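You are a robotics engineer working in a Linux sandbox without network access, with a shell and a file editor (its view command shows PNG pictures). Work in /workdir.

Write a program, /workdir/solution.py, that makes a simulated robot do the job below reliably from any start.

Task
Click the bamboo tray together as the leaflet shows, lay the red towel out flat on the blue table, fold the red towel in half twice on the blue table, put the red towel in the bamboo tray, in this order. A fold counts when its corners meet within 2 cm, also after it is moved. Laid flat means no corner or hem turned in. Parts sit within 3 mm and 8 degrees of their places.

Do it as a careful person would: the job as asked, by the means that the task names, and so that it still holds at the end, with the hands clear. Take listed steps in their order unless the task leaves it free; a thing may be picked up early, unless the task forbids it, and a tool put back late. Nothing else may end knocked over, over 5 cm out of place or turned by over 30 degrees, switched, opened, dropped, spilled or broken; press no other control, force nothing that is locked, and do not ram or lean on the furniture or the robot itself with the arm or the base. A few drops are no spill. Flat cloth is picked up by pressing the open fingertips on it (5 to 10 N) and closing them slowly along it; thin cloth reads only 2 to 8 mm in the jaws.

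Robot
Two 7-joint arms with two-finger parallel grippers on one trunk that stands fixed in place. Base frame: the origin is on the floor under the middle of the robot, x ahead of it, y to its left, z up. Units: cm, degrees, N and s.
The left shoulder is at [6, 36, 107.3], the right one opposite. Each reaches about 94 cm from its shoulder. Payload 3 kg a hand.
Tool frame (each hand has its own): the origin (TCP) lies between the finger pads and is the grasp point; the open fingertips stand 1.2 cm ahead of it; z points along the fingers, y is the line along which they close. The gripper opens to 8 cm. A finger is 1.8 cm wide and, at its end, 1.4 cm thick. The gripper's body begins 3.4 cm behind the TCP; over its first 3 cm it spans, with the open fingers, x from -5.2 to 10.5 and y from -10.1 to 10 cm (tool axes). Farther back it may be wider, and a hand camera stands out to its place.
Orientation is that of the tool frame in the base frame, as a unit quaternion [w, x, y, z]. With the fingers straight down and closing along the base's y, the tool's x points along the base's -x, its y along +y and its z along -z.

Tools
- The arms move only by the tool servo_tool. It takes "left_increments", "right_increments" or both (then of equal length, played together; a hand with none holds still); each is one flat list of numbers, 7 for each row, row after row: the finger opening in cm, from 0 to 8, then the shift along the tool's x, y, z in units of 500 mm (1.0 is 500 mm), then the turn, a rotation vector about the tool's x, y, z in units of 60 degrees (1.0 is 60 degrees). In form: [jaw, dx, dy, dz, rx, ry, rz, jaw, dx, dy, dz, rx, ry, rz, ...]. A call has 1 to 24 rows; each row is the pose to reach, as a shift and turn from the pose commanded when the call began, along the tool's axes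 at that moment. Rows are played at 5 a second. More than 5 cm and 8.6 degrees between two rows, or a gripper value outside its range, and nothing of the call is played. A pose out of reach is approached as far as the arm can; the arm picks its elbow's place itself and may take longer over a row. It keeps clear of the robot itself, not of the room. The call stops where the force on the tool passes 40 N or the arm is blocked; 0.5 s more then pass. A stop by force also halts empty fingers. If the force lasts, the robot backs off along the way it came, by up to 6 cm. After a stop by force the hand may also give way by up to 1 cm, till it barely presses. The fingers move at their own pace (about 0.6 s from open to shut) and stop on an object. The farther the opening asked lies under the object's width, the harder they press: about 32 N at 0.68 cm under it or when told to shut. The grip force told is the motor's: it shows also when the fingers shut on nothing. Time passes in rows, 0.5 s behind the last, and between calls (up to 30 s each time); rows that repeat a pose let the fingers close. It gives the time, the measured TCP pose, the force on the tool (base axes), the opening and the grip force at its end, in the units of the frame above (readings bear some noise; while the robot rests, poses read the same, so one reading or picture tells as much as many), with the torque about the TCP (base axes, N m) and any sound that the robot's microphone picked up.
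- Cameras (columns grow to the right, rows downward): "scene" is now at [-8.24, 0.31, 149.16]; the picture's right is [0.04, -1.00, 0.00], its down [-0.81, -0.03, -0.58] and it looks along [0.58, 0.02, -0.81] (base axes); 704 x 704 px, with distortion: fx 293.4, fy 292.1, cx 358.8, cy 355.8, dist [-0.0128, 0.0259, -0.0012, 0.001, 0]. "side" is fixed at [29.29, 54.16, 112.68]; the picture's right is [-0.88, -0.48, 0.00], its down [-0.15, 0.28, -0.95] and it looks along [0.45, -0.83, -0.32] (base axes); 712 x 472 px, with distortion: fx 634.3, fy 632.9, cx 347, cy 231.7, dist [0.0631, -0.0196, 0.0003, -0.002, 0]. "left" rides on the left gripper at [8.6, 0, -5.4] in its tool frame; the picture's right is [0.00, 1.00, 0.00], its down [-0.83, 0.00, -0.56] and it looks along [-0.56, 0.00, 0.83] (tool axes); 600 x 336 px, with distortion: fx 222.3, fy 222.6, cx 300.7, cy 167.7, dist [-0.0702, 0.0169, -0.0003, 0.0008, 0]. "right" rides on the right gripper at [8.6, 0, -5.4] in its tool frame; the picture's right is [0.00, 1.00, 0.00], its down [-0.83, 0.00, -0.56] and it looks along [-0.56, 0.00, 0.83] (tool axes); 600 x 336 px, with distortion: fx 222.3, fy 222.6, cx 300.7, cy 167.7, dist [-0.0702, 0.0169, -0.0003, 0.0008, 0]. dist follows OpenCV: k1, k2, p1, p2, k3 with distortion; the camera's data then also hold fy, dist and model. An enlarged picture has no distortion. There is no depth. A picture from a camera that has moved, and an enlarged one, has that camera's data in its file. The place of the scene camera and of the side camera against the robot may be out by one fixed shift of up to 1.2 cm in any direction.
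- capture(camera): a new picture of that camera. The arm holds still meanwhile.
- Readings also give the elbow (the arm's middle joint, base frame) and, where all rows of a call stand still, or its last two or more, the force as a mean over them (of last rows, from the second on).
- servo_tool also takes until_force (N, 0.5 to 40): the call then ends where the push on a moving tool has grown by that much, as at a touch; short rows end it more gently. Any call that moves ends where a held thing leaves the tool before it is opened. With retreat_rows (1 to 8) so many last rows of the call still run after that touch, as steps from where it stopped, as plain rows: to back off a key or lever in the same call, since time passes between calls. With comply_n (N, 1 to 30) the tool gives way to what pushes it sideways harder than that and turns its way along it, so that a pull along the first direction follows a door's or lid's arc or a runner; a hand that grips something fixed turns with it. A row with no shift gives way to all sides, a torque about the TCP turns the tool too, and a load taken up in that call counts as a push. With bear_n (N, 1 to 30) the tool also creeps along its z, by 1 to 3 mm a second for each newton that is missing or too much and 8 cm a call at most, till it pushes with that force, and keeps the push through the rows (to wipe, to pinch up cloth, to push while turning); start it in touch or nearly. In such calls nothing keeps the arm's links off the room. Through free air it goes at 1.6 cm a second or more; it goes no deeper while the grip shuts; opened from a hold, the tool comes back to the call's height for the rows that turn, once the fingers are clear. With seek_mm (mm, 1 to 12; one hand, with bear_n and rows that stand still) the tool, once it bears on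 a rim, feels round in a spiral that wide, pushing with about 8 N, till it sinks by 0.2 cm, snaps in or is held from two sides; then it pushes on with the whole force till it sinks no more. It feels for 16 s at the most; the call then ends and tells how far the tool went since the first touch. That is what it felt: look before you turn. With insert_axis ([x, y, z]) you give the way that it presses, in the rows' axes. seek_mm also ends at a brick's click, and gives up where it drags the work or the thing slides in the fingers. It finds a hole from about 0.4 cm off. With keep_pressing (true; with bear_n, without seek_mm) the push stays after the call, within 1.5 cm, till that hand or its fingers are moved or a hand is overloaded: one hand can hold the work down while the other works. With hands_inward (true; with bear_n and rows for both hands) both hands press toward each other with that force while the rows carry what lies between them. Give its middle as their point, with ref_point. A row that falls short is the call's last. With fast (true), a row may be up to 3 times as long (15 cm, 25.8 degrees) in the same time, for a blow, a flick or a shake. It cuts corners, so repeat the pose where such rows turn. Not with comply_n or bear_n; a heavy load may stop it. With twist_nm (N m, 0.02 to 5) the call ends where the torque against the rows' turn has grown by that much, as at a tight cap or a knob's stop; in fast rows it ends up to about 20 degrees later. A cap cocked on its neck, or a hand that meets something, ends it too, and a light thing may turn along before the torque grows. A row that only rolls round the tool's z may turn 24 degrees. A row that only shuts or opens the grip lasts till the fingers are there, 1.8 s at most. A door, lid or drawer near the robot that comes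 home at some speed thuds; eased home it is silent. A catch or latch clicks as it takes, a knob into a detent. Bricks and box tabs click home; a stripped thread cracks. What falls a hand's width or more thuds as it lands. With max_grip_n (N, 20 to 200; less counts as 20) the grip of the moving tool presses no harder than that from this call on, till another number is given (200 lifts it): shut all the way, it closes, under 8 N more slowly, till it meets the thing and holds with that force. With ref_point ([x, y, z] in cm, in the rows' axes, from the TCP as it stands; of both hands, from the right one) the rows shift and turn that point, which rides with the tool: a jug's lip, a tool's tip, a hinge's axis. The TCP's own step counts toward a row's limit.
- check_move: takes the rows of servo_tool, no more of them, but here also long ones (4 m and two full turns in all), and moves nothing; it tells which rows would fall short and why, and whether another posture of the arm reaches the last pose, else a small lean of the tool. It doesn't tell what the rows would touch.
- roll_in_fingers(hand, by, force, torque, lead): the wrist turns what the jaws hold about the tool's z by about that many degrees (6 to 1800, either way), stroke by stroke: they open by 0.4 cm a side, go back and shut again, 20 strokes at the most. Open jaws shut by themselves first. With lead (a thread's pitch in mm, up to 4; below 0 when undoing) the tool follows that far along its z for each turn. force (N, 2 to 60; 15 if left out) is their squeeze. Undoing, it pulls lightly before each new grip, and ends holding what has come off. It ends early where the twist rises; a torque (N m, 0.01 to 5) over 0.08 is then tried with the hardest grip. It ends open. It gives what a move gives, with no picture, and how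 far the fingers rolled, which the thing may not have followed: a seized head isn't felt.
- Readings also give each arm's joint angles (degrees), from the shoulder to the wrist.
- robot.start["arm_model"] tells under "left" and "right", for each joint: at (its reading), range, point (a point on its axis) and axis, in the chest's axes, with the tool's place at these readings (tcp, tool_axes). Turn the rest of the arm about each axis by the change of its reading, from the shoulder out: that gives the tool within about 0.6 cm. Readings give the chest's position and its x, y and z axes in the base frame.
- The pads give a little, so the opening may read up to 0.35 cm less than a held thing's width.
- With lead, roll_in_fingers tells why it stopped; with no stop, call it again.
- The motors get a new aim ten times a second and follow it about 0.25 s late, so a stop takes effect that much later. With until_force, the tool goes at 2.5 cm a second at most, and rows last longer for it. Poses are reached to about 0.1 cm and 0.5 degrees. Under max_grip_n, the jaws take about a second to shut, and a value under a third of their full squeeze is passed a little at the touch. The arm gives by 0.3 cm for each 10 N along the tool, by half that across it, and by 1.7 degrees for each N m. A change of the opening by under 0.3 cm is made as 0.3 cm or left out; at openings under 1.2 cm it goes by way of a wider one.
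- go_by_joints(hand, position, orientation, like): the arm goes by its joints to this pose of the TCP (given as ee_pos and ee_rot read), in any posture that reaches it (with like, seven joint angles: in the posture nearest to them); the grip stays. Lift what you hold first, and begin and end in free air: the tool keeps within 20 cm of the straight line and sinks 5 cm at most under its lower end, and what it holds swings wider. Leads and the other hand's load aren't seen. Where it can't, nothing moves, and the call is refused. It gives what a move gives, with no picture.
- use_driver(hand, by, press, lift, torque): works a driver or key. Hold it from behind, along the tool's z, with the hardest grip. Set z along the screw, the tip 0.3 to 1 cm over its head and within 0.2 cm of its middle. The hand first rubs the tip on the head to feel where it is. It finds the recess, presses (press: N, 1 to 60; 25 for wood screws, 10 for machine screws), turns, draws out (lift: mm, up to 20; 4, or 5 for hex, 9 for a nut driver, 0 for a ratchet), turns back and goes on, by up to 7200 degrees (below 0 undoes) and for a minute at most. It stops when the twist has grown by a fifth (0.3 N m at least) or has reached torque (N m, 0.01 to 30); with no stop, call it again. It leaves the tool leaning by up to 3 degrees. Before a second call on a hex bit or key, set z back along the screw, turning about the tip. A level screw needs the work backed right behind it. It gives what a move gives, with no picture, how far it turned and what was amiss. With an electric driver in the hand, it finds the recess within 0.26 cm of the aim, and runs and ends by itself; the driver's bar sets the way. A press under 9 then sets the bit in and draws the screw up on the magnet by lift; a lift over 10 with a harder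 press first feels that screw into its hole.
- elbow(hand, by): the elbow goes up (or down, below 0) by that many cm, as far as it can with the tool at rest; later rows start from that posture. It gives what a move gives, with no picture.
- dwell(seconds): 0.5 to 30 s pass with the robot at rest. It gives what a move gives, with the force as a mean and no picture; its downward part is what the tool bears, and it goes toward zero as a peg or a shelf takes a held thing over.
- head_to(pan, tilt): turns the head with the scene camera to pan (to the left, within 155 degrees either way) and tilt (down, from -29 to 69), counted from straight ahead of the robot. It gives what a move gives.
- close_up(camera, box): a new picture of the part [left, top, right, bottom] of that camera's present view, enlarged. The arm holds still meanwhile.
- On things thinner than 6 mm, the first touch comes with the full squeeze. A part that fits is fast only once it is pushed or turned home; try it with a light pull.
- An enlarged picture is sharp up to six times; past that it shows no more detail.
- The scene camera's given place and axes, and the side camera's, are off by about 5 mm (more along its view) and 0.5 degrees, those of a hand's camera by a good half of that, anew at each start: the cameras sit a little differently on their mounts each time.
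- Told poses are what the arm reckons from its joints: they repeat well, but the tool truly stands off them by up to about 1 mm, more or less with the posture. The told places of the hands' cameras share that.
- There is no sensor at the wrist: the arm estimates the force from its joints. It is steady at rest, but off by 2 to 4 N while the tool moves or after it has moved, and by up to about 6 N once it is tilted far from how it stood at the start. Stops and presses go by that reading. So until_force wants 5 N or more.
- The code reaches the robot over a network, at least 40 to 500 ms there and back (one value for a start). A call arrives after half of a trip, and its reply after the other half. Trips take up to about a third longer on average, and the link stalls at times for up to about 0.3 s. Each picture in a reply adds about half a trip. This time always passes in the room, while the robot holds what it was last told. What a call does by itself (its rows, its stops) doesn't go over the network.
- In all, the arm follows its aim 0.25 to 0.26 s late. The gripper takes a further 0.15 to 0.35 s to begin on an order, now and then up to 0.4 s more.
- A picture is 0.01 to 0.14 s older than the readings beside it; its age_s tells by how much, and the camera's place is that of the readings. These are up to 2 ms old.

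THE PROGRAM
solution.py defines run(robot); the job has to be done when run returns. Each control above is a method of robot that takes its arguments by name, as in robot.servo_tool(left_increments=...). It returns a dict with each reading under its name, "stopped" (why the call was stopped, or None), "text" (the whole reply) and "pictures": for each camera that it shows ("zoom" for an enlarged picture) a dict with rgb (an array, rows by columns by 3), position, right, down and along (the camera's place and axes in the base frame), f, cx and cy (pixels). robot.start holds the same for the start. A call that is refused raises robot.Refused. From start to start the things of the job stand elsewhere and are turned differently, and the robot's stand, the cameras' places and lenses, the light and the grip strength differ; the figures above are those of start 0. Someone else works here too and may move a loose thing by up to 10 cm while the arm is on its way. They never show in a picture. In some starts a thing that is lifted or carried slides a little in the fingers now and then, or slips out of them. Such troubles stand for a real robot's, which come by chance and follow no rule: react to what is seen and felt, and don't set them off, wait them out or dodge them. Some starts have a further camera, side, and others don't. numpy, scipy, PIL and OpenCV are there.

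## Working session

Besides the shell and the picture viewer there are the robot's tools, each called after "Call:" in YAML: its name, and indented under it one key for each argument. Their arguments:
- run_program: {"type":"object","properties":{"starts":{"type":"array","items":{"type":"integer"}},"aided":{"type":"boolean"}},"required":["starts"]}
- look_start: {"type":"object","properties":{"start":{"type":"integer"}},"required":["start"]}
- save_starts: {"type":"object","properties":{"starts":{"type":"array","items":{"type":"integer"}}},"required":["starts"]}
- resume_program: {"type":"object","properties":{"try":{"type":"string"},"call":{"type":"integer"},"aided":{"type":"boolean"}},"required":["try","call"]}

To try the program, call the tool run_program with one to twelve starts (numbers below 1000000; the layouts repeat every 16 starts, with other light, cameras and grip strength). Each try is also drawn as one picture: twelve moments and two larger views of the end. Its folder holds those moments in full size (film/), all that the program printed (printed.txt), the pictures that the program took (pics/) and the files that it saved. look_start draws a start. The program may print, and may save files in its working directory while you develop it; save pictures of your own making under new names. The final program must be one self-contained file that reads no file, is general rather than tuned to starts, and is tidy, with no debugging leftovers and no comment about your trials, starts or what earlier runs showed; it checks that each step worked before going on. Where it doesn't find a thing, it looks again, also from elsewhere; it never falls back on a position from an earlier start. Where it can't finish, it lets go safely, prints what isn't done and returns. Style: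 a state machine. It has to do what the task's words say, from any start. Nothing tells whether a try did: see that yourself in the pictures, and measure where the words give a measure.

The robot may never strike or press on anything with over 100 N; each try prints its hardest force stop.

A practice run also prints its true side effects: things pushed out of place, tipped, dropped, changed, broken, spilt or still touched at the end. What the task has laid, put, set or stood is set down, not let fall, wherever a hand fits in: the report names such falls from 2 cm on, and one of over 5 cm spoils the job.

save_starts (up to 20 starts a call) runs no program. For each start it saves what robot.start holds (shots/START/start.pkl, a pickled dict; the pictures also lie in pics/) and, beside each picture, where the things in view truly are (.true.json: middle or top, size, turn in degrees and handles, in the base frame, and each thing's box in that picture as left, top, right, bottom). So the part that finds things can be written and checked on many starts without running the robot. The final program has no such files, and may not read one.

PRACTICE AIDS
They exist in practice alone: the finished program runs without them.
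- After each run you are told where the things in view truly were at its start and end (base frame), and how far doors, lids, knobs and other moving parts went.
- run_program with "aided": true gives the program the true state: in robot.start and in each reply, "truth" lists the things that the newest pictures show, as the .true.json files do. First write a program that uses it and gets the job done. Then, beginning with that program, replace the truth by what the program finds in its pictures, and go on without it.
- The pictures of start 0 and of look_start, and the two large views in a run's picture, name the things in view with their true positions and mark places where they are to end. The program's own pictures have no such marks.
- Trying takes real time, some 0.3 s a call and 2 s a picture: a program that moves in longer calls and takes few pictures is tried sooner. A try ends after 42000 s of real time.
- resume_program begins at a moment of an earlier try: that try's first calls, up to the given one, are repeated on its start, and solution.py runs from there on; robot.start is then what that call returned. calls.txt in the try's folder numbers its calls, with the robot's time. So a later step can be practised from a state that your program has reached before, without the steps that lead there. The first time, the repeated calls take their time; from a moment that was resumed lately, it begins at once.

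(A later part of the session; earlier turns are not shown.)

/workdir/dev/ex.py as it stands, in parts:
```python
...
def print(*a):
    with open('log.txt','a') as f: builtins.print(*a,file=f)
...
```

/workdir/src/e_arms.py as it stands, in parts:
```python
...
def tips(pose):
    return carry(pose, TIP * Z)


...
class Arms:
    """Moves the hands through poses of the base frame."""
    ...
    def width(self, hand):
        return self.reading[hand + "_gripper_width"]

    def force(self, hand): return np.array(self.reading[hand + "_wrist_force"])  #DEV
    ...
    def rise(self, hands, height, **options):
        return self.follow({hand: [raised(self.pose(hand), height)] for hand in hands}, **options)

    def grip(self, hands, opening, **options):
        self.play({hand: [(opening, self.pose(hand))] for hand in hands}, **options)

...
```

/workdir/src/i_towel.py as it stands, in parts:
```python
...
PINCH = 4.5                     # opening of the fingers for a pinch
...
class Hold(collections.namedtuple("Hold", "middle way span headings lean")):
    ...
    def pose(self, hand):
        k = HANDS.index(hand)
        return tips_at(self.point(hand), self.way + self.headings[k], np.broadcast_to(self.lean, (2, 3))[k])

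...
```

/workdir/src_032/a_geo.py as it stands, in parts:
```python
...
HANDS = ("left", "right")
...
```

View /workdir/dev/m.png

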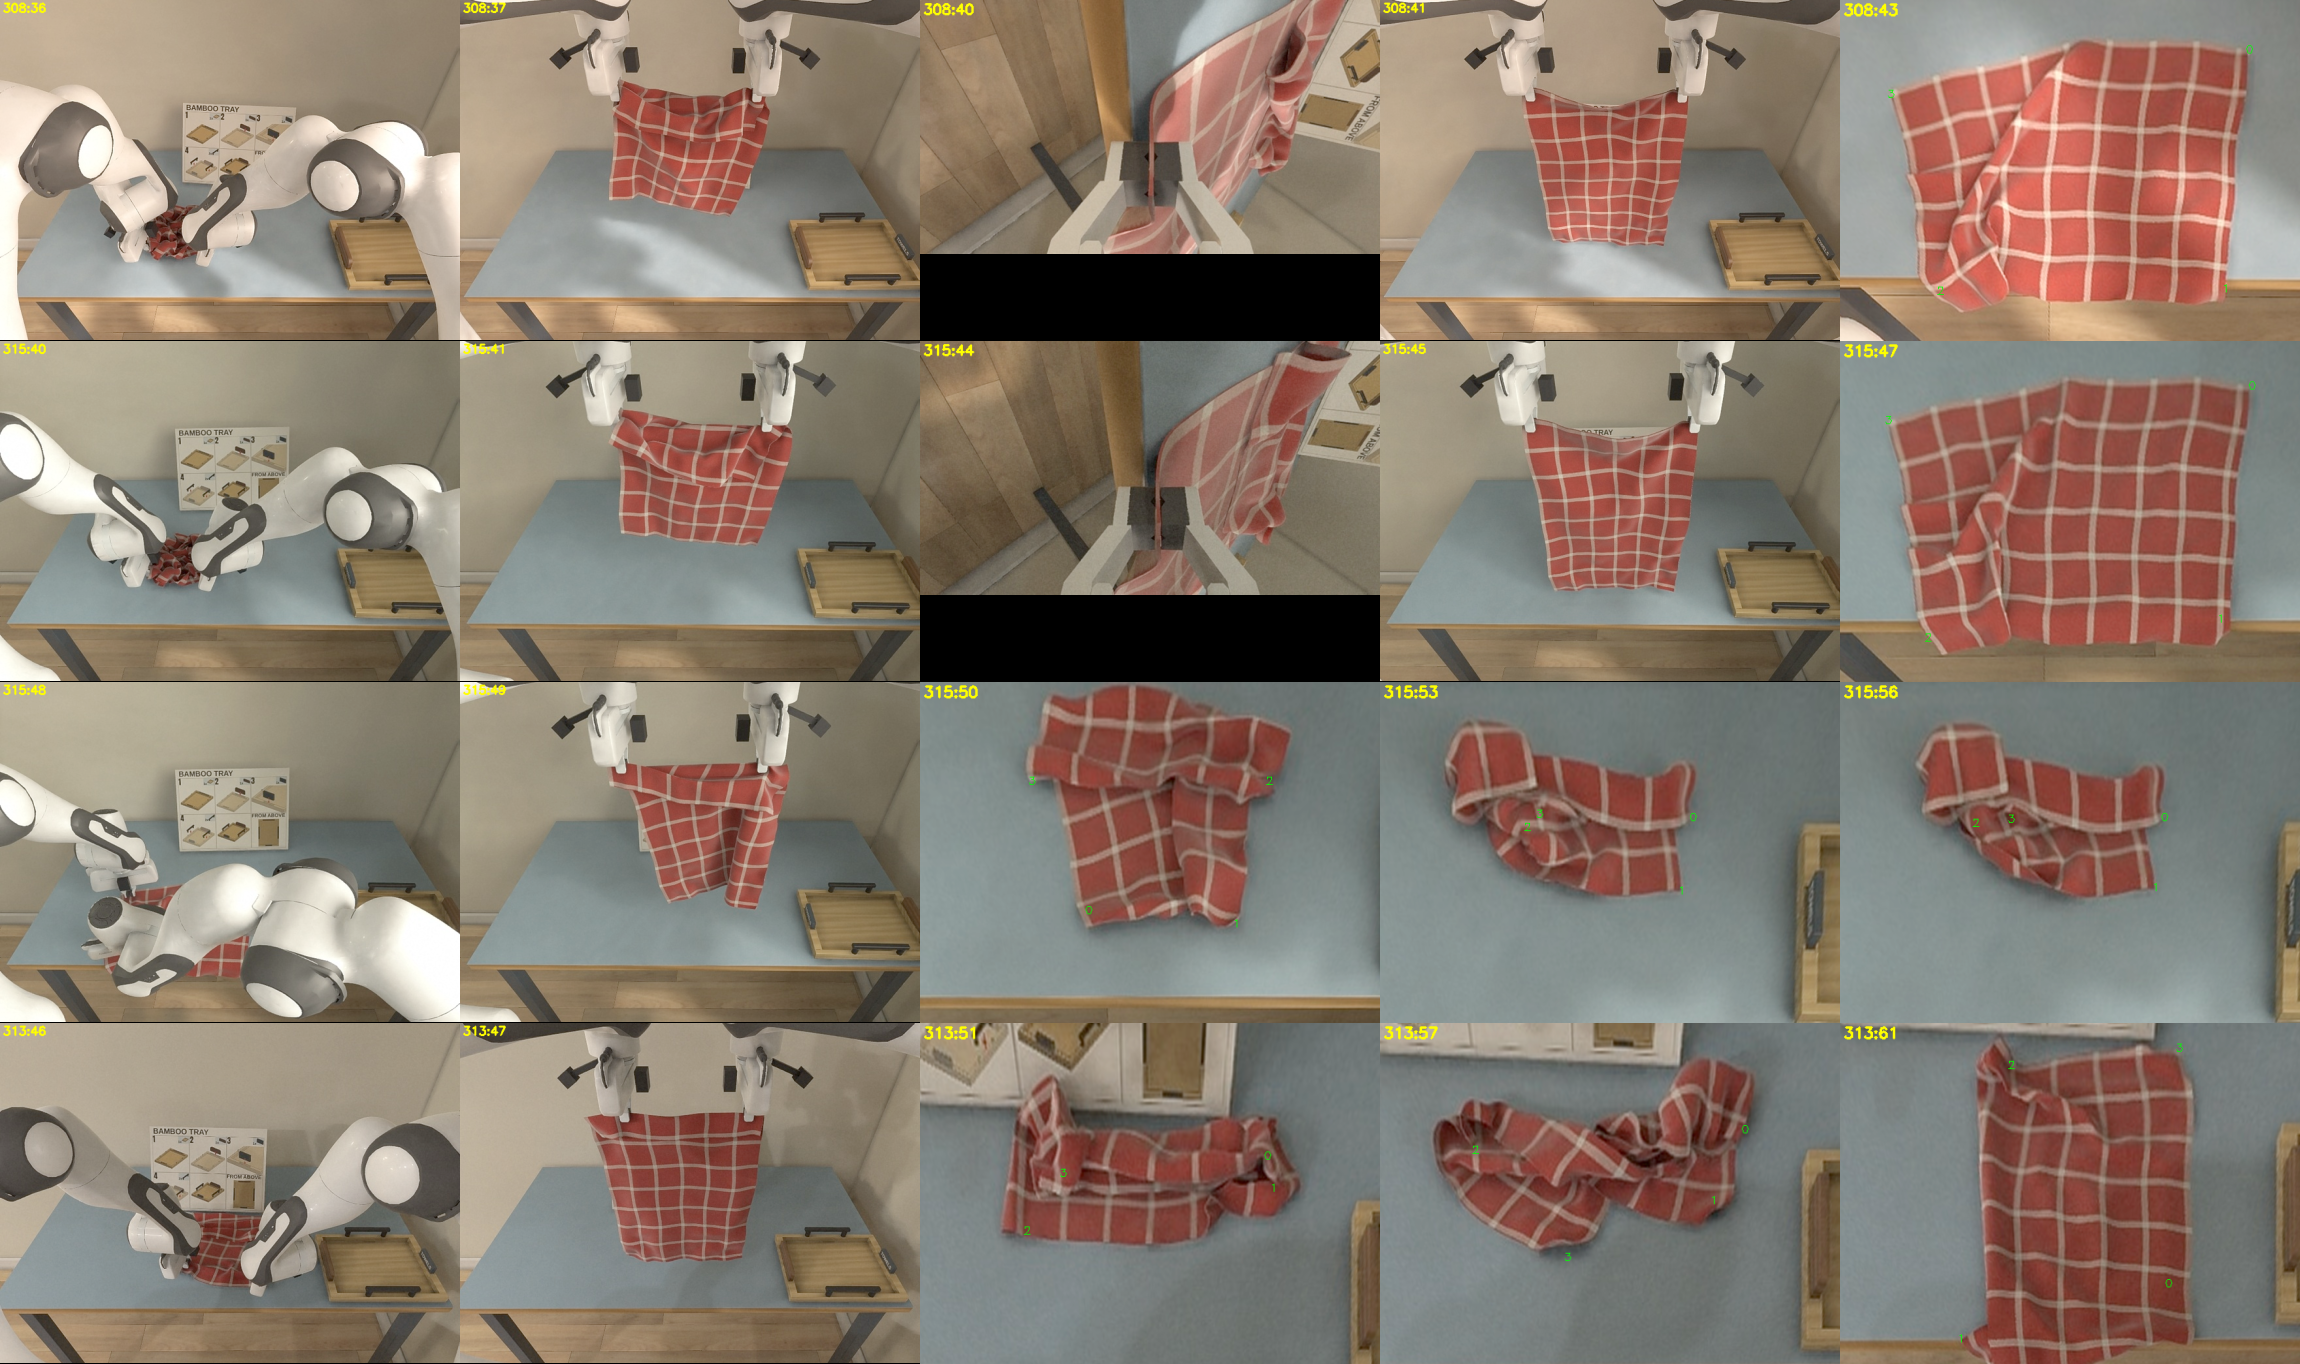

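```bash
cd /workdir/dev && awk '/CLOTH begins/{f=1} f' ../runs/033_start313/log.txt | grep -A22 "== spread" | sed -n 12,34p | cut -c1-300; python3 flat.py 033 308:37 310:39 311:47 313:44 314:37 315:41 317:45 319:39 310:42 317:48 308:45 310:54 313:50 313:56 315:52 -c 5
```

```text
 333.2   towel 45 0.65 [28.5  34.2  35.11 29.51] [17.69  2.25  2.62  1.69] 0.39
 333.2    seen [ 51.84  20.    45.34  -7.75  78.59 -15.75  81.34  19.25] true [70.8, 17.3, 74.2, 74.3, -13.0, 74.2, 45.3, -7.5, 74.5, 56.5, 18.8, 74.1] 78.10 0.63
 333.2 == spread 4 0
 333.2    option -7.79 Hold([52.97  5.1  74.85] way 77 span 22.5 (0, 180) lean [  2.  10.  -2. -10.])
 333.2   hold Hold([52.97  5.1  74.85] way 77 span 22.5 (0, 180) lean [  2.  10.  -2. -10.])
 336.0      ! joints [] [] [('left', [68.03, 35.95, 100.02], [-1, 16, 1, 108, 0, 56, 0]), ('right', [35.07, -49.99, 108.16], [-20, -42, -5, 155, -4, 67, -22])]
 341.6     down [(np.float64(0.17), np.float64(2.5)), (np.float64(0.15), np.float64(4.9))] 
 349.0     bore [(array([55.52, 16.07, 74.34]), np.float64(9.1), 0.29), (array([50.5 , -5.84, 74.31]), np.float64(8.0), 0.27)]
 350.4   pinch [('left', array([55.47, 16.08, 74.82]), 0.23, [1, 33, 18]), ('right', array([50.37, -5.88, 74.81]), 0.26, [23, 32, 10])]
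 350.4    peek 46 [array([55.47, 16.08, 74.82]), array([50.37, -5.88, 74.81])] [68.8, 17.6, 74.2, 72.3, -12.9, 74.2, 46.6, -7.5, 74.9, 56.4, 19.3, 74.4] 78.10 0.59
 357.1   stretched 24.19 0.23 0.26 stopped in row 7 (left hand): the force on the tool changed by as much as was asked; the commanded pose now lies on the row's line, as far along as the tool got
 357.1    peek 47 [array([ 51.94,  14.52, 124.  ]), array([ 52.21,  -9.67, 123.99])] [53.3, 21.2, 81.3, 52.5, -12.5, 81.2, 50.6, -12.3, 120.8, 52.1, 20.0, 119.9] 125.60 0.06
 371.9   towel 48 0.54 [28.03 29.   36.52 30.08] [14.81  2.    1.69 10.19] 5.19
 371.9    seen [ 45.59  15.5   46.84 -12.5   75.84 -13.    74.59  23.5 ] true [49.3, 19.4, 74.4, 46.6, -12.3, 74.1, 70.5, -12.5, 74.3, 71.4, 19.4, 74.4] 79.00 0.54
 371.9 == spread 4 0
 371.9    option -4.51 Hold([61.28 15.16 75.01] way 15 span 24.1 (0, 180) lean [  0.   0. -19.  -5.])
 371.9   hold Hold([61.28 15.16 75.01] way 15 span 24.1 (0, 180) lean [  0.   0. -19.  -5.])
 374.9      ! joints [] [] [('left', [68.02, 35.97, 99.94], [0, 16, 0, 108, 0, 56, 0]), ('right', [35.11, -49.98, 108.14], [-17, -43, -8, 155, -6, 67, -21])]
 381.2     down [(np.float64(0.4), np.float64(8.3)), (np.float64(0.21), np.float64(4.9))] 
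 389.1     bore [(array([72.95, 18.32, 74.43]), np.float64(5.3), 0.43), (array([49.73, 11.97, 74.52]), np.float64(10.4), 0.08)]
 390.6   pinch [('left', array([72.85, 18.41, 74.86]), 0.38, [-4, 53, 21]), ('right', array([49.63, 11.89, 75.03]), 0.01, [32, 44, 14])]
 395.1     down [(np.float64(0.15), np.float64(4.1))] 
 402.9     bore [(array([51.06, 10.98, 74.43]), np.float64(8.3), 0.26)]
```

View /workdir/dev/m.png

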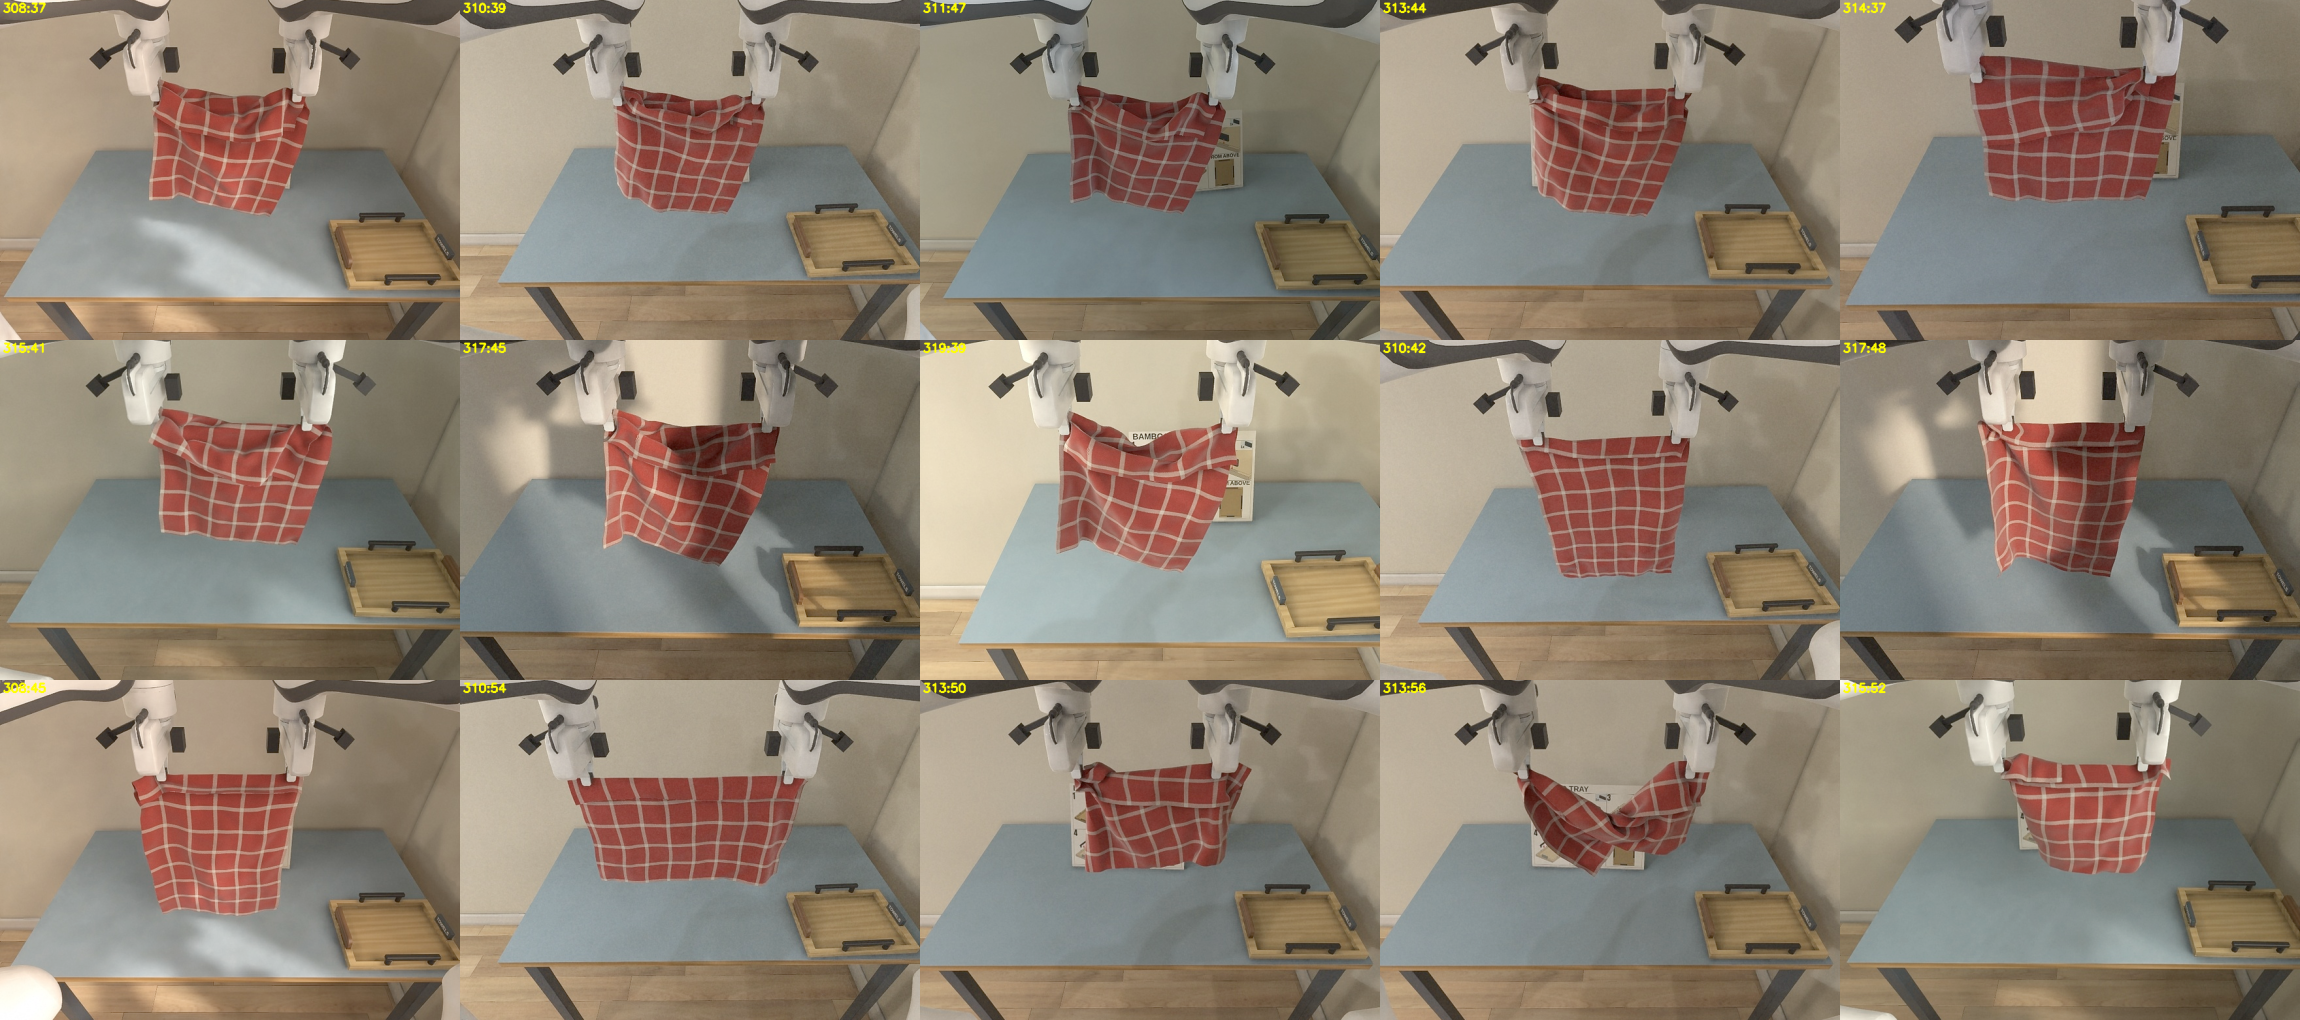

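```bash
cd /workdir/runs/033_start313 && ls . film | head -30 | tr '\n' ' '; awk '{t=$0} /36[0-9]\.|35[6-9]\.|37[0-2]\./' calls.txt | cut -c1-200 | head -20; echo; awk '/37[4-9]\.|38[0-4]\./' ../033_start308/calls.txt | cut -c1-160 | head -12
```

```text
.: calls.txt film film.png held.pkl log.txt pics printed.txt seat.pkl solution.py views.pkl  film: 00_0s.png 01_23s.png 02_53s.png 03_93s.png 04_124s.png 05_159s.png 06_201s.png 07_251s.png 08_314s.png 09_435s.png 10_542s.png 11_646s.png 200 357.1 s servo_tool
201 357.1 s close_up
202 359.8 s servo_tool
203 365.1 s servo_tool
204 366.3 s servo_tool
205 367.6 s servo_tool
206 368.8 s servo_tool
207 371.9 s servo_tool
208 372.0 s close_up
209 372.4 s check_move

199 374.3 s servo_tool
200 376.1 s servo_tool
201 376.3 s close_up
202 377.7 s servo_tool
203 378.9 s servo_tool
204 380.2 s servo_tool
205 383.9 s servo_tool
206 384.1 s close_up
207 384.6 s check_move
```

```bash
cd /workdir/dev && cat > x8.py <<'EOF'
def run(robot):
    arms=Arms(robot)
    for h in HANDS: arms.jaw[h]=0
    n=[0]
    def pics(tag):
        for cam,box in (('scene',[230,170,500,400]),('left',[130,60,470,336]),('right',[130,60,470,336])):
            r=robot.close_up(camera=cam,box=box); cv2.imwrite(f'p{n[0]}_{cam}.jpg',r['pictures']['zoom']['rgb'][...,::-1])
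        t=[t for t in r.get('truth',[]) if t['name']=='red towel']
        print(n[0],tag,[(tips(arms.pose(h)),arms.width(h),arms.force(h)) for h in HANDS],t and (t[0]['own_corners'],t[0]['top_z'])); n[0]+=1
    arms.reading=robot.dwell(seconds=0.5)
    pics('begin')
    arms.grip(HANDS,PINCH); pics('open')
    arms.rise(HANDS,12); pics('rise')
    arms.rise(HANDS,8); pics('rise')
EOF
python3 build.py x8.py
```

```text
(no output)
```

Call:
resume_program:
  try: "033_start313"
  call: 204
  aided: true

```text
start 313: the program ran to its end; ended at 373 s after 16 calls; force stops 0; side effects: none; picture: runs/034_start313/film.png
truly, at the start (base frame, cm): bamboo tray middle [68.0, -25.5, 75.7], turned -89.0 degrees; back board middle [76.1, 1.5, 76.6], turned -78.0 degrees; name block middle [71.4, -9.1, 76.1], turned -176.0 degrees; black side rail middle [64.1, 10.3, 74.8], turned 99.0 degrees; black side rail middle [51.6, -5.8, 75.7], turned -83.0 degrees; red towel middle [64.0, 25.1, 75.9], its own corners [[54.6, 35.2, 76.2], [56.1, 15.4, 74.1], [75.0, 17.7, 74.5], [75.1, 31.8, 74.1]], 23% lying open; blue table top [76.5, 5.0, 74.0], turned -90.0 degrees; bamboo tray top [68.0, -25.5, 74.6], turned -89.0 degrees
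truly, at the end (base frame, cm): bamboo tray middle [54.6, -42.2, 75.7], turned -1.0 degrees; back board middle [54.8, -26.7, 77.2], turned 0.0 degrees; name block middle [54.4, -57.5, 76.7], turned -1.0 degrees; black side rail middle [66.3, -42.3, 78.2], turned -1.0 degrees; black side rail middle [42.9, -42.0, 78.2], turned -1.0 degrees; red towel middle [63.0, 4.1, 75.0], its own corners [[49.3, 19.4, 74.4], [46.6, -12.3, 74.1], [70.5, -12.5, 74.3], [71.4, 19.4, 74.4]], 54% lying open; blue table top [76.5, 5.0, 74.0], turned -90.0 degrees; bamboo tray top [54.6, -42.2, 74.6], turned -1.0 degrees; leaflet middle [91.2, 11.2, 87.3], turned -93.0 degrees
0 begin [(array([72.  , 14.45, 77.02]), 0.23, array([ 0. , -0.1,  0.4])), (array([72.07, -9.46, 77.02]), 0.26, array([0.5, 0.7, 1. ]))] ([[49.3, 19.4, 74.4], [46.6, -12.3, 74.1], [70.1, -12.3, 74.3], [71.6, 19.4, 74.2]], 78.7)
1 open [(array([72.  , 14.45, 77.03]), 4.46, array([0. , 0. , 0.6])), (array([72.06, -9.45, 77.02]), 4.49, array([0.5, 0.4, 0.9]))] ([[49.3, 19.4, 74.4], [46.6, -12.3, 74.1], [70.5, -12.5, 74.3], [71.4, 19.4, 74.5]], 79.2)
2 rise [(array([72.07, 14.42, 89.03]), 4.46, array([ 0.3,  0. , -2. ])), (array([72.06, -9.43, 89.02]), 4.49, array([0.4, 0.6, 1. ]))] ([[49.3, 19.4, 74.4], [46.6, -12.3, 74.1], [70.5, -12.5, 74.3], [71.4, 19.4, 74.5]], 79.0)
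3 rise [(array([72.05, 14.42, 97.07]), 4.46, array([-0.1,  0.2, -0.2])), (array([72.12, -9.43, 96.96]), 4.49, array([0.6, 0. , 0.8]))] ([[49.3, 19.4, 74.4], [46.6, -12.3, 74.1], [70.5, -12.5, 74.3], [71.4, 19.4, 74.4]], 79.0)
```

```bash
cd /workdir/runs/034_start313 && python3 -c "
import cv2,numpy as np
ims=[cv2.imread(f'p{n}_{c}.jpg') for n in (0,3) for c in ('scene','left','right')]
ims=[cv2.resize(i,(560,460)) for i in ims]
cv2.imwrite('/workdir/dev/m.png',np.vstack([np.hstack(ims[:3]),np.hstack(ims[3:])]))"
```

```text
(no output)
```

View /workdir/dev/m.png

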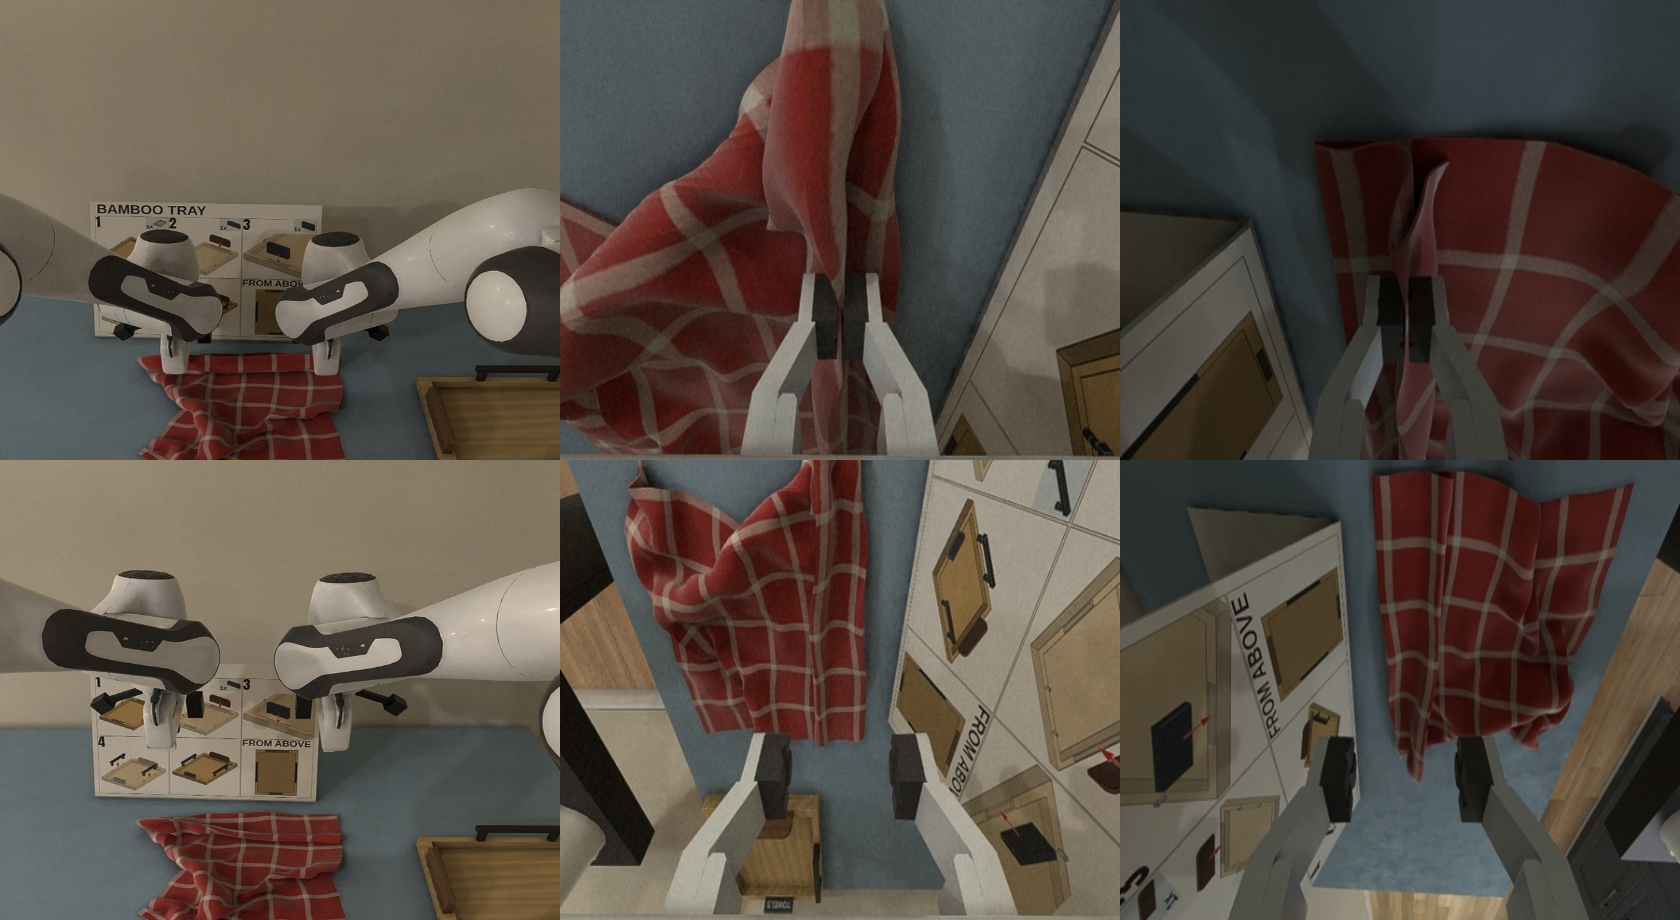

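```bash
cd /workdir/dev && python3 flat.py 033 311:53,54,57,62 314:43,46,51,52 310:49,52,60 308:51 317:54,55,58,63 -c 4 -w 560; for s in 311 314 317 308 310; do echo "# $s"; awk '/CLOTH begins/{f=1} f' ../runs/033_start$s/log.txt | awk '/== lay_out/{f=1} f' | grep "seen\|==" | sed 's/seen \[[^]]*\]//' | cut -c1-150 | head -12; done
```

```text
# 311
 410.2 == lay_out 4 0
 450.2     true [72.1, -10.0, 74.1, 37.0, -9.7, 74.1, 37.6, 39.2, 74.5, 72.1, 39.3, 74.1] 74.80 0.99
 450.2 == smooth 4 0
 464.0     true [72.2, -10.1, 74.1, 37.1, -9.8, 74.1, 37.5, 39.2, 74.5, 72.2, 39.2, 74.1] 74.90 1.00
 464.0 == fold 4 0
 501.5     true [74.2, 14.6, 74.1, 39.0, 15.1, 74.1, 38.2, 15.2, 74.5, 73.4, 15.5, 74.2] 75.80 0.51 GAPS [35.2, 36.0, 0.9, 1.2, 34.4, 35.2]
 501.5 == draw_to_edge 4 1
 513.7     true [69.8, 15.2, 74.1, 34.5, 15.1, 74.1, 33.7, 15.1, 74.5, 69.0, 16.2, 74.2] 75.80 0.52 GAPS [35.3, 36.1, 0.9, 1.3, 34.5, 35.3]
 513.7 == fold_again 4 1
 551.6     true [36.8, 14.3, 74.1, 38.6, 15.5, 74.4, 38.1, 15.6, 74.8, 38.0, 15.9, 74.1] 78.20 0.27 GAPS [2.2, 2.0, 0.6, 2.0, 0.8, 0.8]
 551.6 == draw_to_edge 4 2
 568.3     true [33.1, 14.6, 74.0, 34.9, 15.7, 74.4, 34.4, 15.9, 74.7, 34.4, 16.0, 74.1] 78.10 0.26 GAPS [2.1, 2.0, 0.6, 1.9, 0.7, 0.6]
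# 314
 342.3 == lay_out 4 0
 389.4     true [79.9, -12.9, 74.1, 44.5, -14.6, 74.2, 42.4, 34.7, 74.1, 76.7, 36.2, 74.2] 74.80 1.00
 389.4 == fold 4 0
 426.2     true [79.7, 17.9, 74.1, 44.3, 18.7, 74.1, 43.5, 18.6, 74.6, 78.2, 18.9, 74.3] 75.80 0.52 GAPS [35.4, 36.2, 0.9, 1.8, 33.9, 34.7]
 426.2 == draw_to_edge 4 1
 439.0     true [75.1, 18.2, 74.1, 39.5, 18.8, 74.1, 38.8, 18.6, 74.5, 73.6, 19.2, 74.3] 75.80 0.52 GAPS [35.6, 36.3, 0.8, 1.8, 34.1, 34.8]
 439.0 == fold_again 4 1
 478.1     true [41.7, 17.9, 74.1, 43.3, 19.1, 74.3, 42.8, 19.0, 74.6, 43.1, 19.1, 74.1] 78.20 0.26 GAPS [2.0, 1.6, 0.6, 1.8, 0.3, 0.6]
 478.1 == draw_to_edge 4 2
 491.0     true [38.1, 18.2, 73.9, 39.7, 19.3, 74.3, 39.2, 19.2, 74.6, 39.5, 19.3, 74.0] 78.10 0.26 GAPS [2.0, 1.6, 0.6, 1.8, 0.4, 0.7]
 491.0 == stow 4 2
 513.6     true [38.1, 18.2, 73.9, 39.7, 19.3, 74.3, 39.2, 19.2, 74.6, 39.5, 19.3, 74.0] 78.10 0.26 GAPS [2.0, 1.6, 0.6, 1.8, 0.4, 0.7]
# 317
 472.4 == lay_out 4 0
 516.3     true [76.7, 36.3, 74.2, 42.1, 37.5, 74.1, 40.2, -12.1, 74.1, 74.9, -13.1, 74.8] 75.00 1.00
 516.3 == drag 4 0
 532.6     true [77.7, 37.0, 74.1, 42.6, 36.9, 74.1, 42.4, -12.6, 74.1, 77.4, -12.6, 74.5] 74.70 1.00
 532.6 == fold 4 0
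 568.8     true [79.4, 18.8, 74.2, 44.2, 19.0, 74.2, 43.9, 18.5, 74.2, 78.8, 18.1, 74.1] 75.70 0.52 GAPS [35.2, 35.5, 0.6, 0.9, 34.6, 34.9]
 568.8 == draw_to_edge 4 1
 584.7     true [74.5, 19.9, 74.2, 39.2, 19.0, 74.2, 38.9, 18.4, 74.1, 74.1, 19.2, 74.1] 75.70 0.52 GAPS [35.3, 35.6, 0.7, 0.8, 34.9, 35.2]
 584.7 == fold_again 4 1
 627.7     true [42.9, 20.8, 74.2, 44.0, 20.6, 74.6, 43.8, 20.1, 74.6, 42.8, 19.6, 74.5] 76.50 0.26 GAPS [1.2, 1.2, 0.5, 1.2, 1.6, 1.1]
 627.7 == draw_to_edge 4 2
 640.9     true [38.9, 20.7, 73.6, 40.0, 20.7, 74.6, 39.8, 20.1, 74.6, 38.7, 19.6, 74.3] 76.50 0.26 GAPS [1.5, 1.5, 0.6, 1.3, 1.7, 1.2]
# 308
 340.1 == lay_out 4 0
 383.9     true [66.4, -4.8, 74.1, 34.2, -1.6, 70.5, 33.9, 36.8, 67.9, 60.4, 43.5, 74.1] 77.10 0.82
 383.9 == spread 4 0
 430.4     true [65.4, -13.1, 74.2, 63.3, 19.7, 74.3, 42.8, 23.5, 74.1, 40.9, -11.6, 74.1] 78.70 0.64
 430.4 == draw_to_edge 4 0
 444.4     true [58.1, -15.4, 74.3, 54.2, 17.1, 74.3, 33.5, 19.5, 72.9, 33.9, -15.5, 73.1] 78.70 0.63
 444.4 == lay_out 4 0
 486.7     true [36.7, -12.9, 74.1, 71.6, -13.2, 74.1, 71.7, 36.5, 74.1, 37.2, 36.8, 74.1] 74.50 1.00
 486.7 == fold 4 0
 524.9     true [37.4, 15.3, 74.1, 72.3, 15.5, 74.1, 72.9, 15.3, 74.1, 37.8, 15.6, 74.3] 75.90 0.50 GAPS [34.9, 35.5, 0.6, 0.5, 34.5, 35.1]
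 524.9 == draw_to_edge 4 1
 538.4     true [33.6, 15.5, 73.2, 68.6, 14.9, 74.1, 69.1, 14.7, 74.1, 33.9, 15.8, 74.0] 75.90 0.52 GAPS [35.0, 35.5, 0.5, 0.9, 34.7, 35.2]
# 310
 480.3 == lay_out 4 0
 525.4     true [76.9, 34.3, 74.1, 42.2, 34.9, 74.7, 41.8, -11.0, 74.1, 75.4, -14.4, 75.4] 75.90 0.99
 525.4 == drag 4 0
 541.7     true [78.2, 34.5, 74.1, 42.9, 34.7, 74.7, 43.2, -10.8, 74.1, 76.9, -14.4, 75.3] 75.80 1.00
 541.7 == smooth 4 0
 555.1     true [78.3, 34.6, 74.1, 42.9, 34.7, 74.6, 43.0, -10.8, 74.1, 76.6, -14.1, 75.4] 75.70 0.99
 555.1 == smooth 4 0
 568.7     true [78.1, 34.7, 74.1, 42.7, 34.7, 74.6, 42.9, -10.9, 74.1, 76.4, -14.0, 75.4] 75.70 1.00
 568.7 == spread 4 0
 611.0     true [45.1, 27.5, 74.1, 67.2, 25.7, 74.3, 69.3, -19.9, 74.2, 45.8, -20.2, 74.1] 75.90 0.83
 611.0 == draw_to_edge 4 0
 624.9     true [38.6, 26.5, 73.3, 60.7, 25.2, 74.3, 63.9, -20.4, 74.2, 40.1, -22.1, 72.7] 75.90 0.82
```

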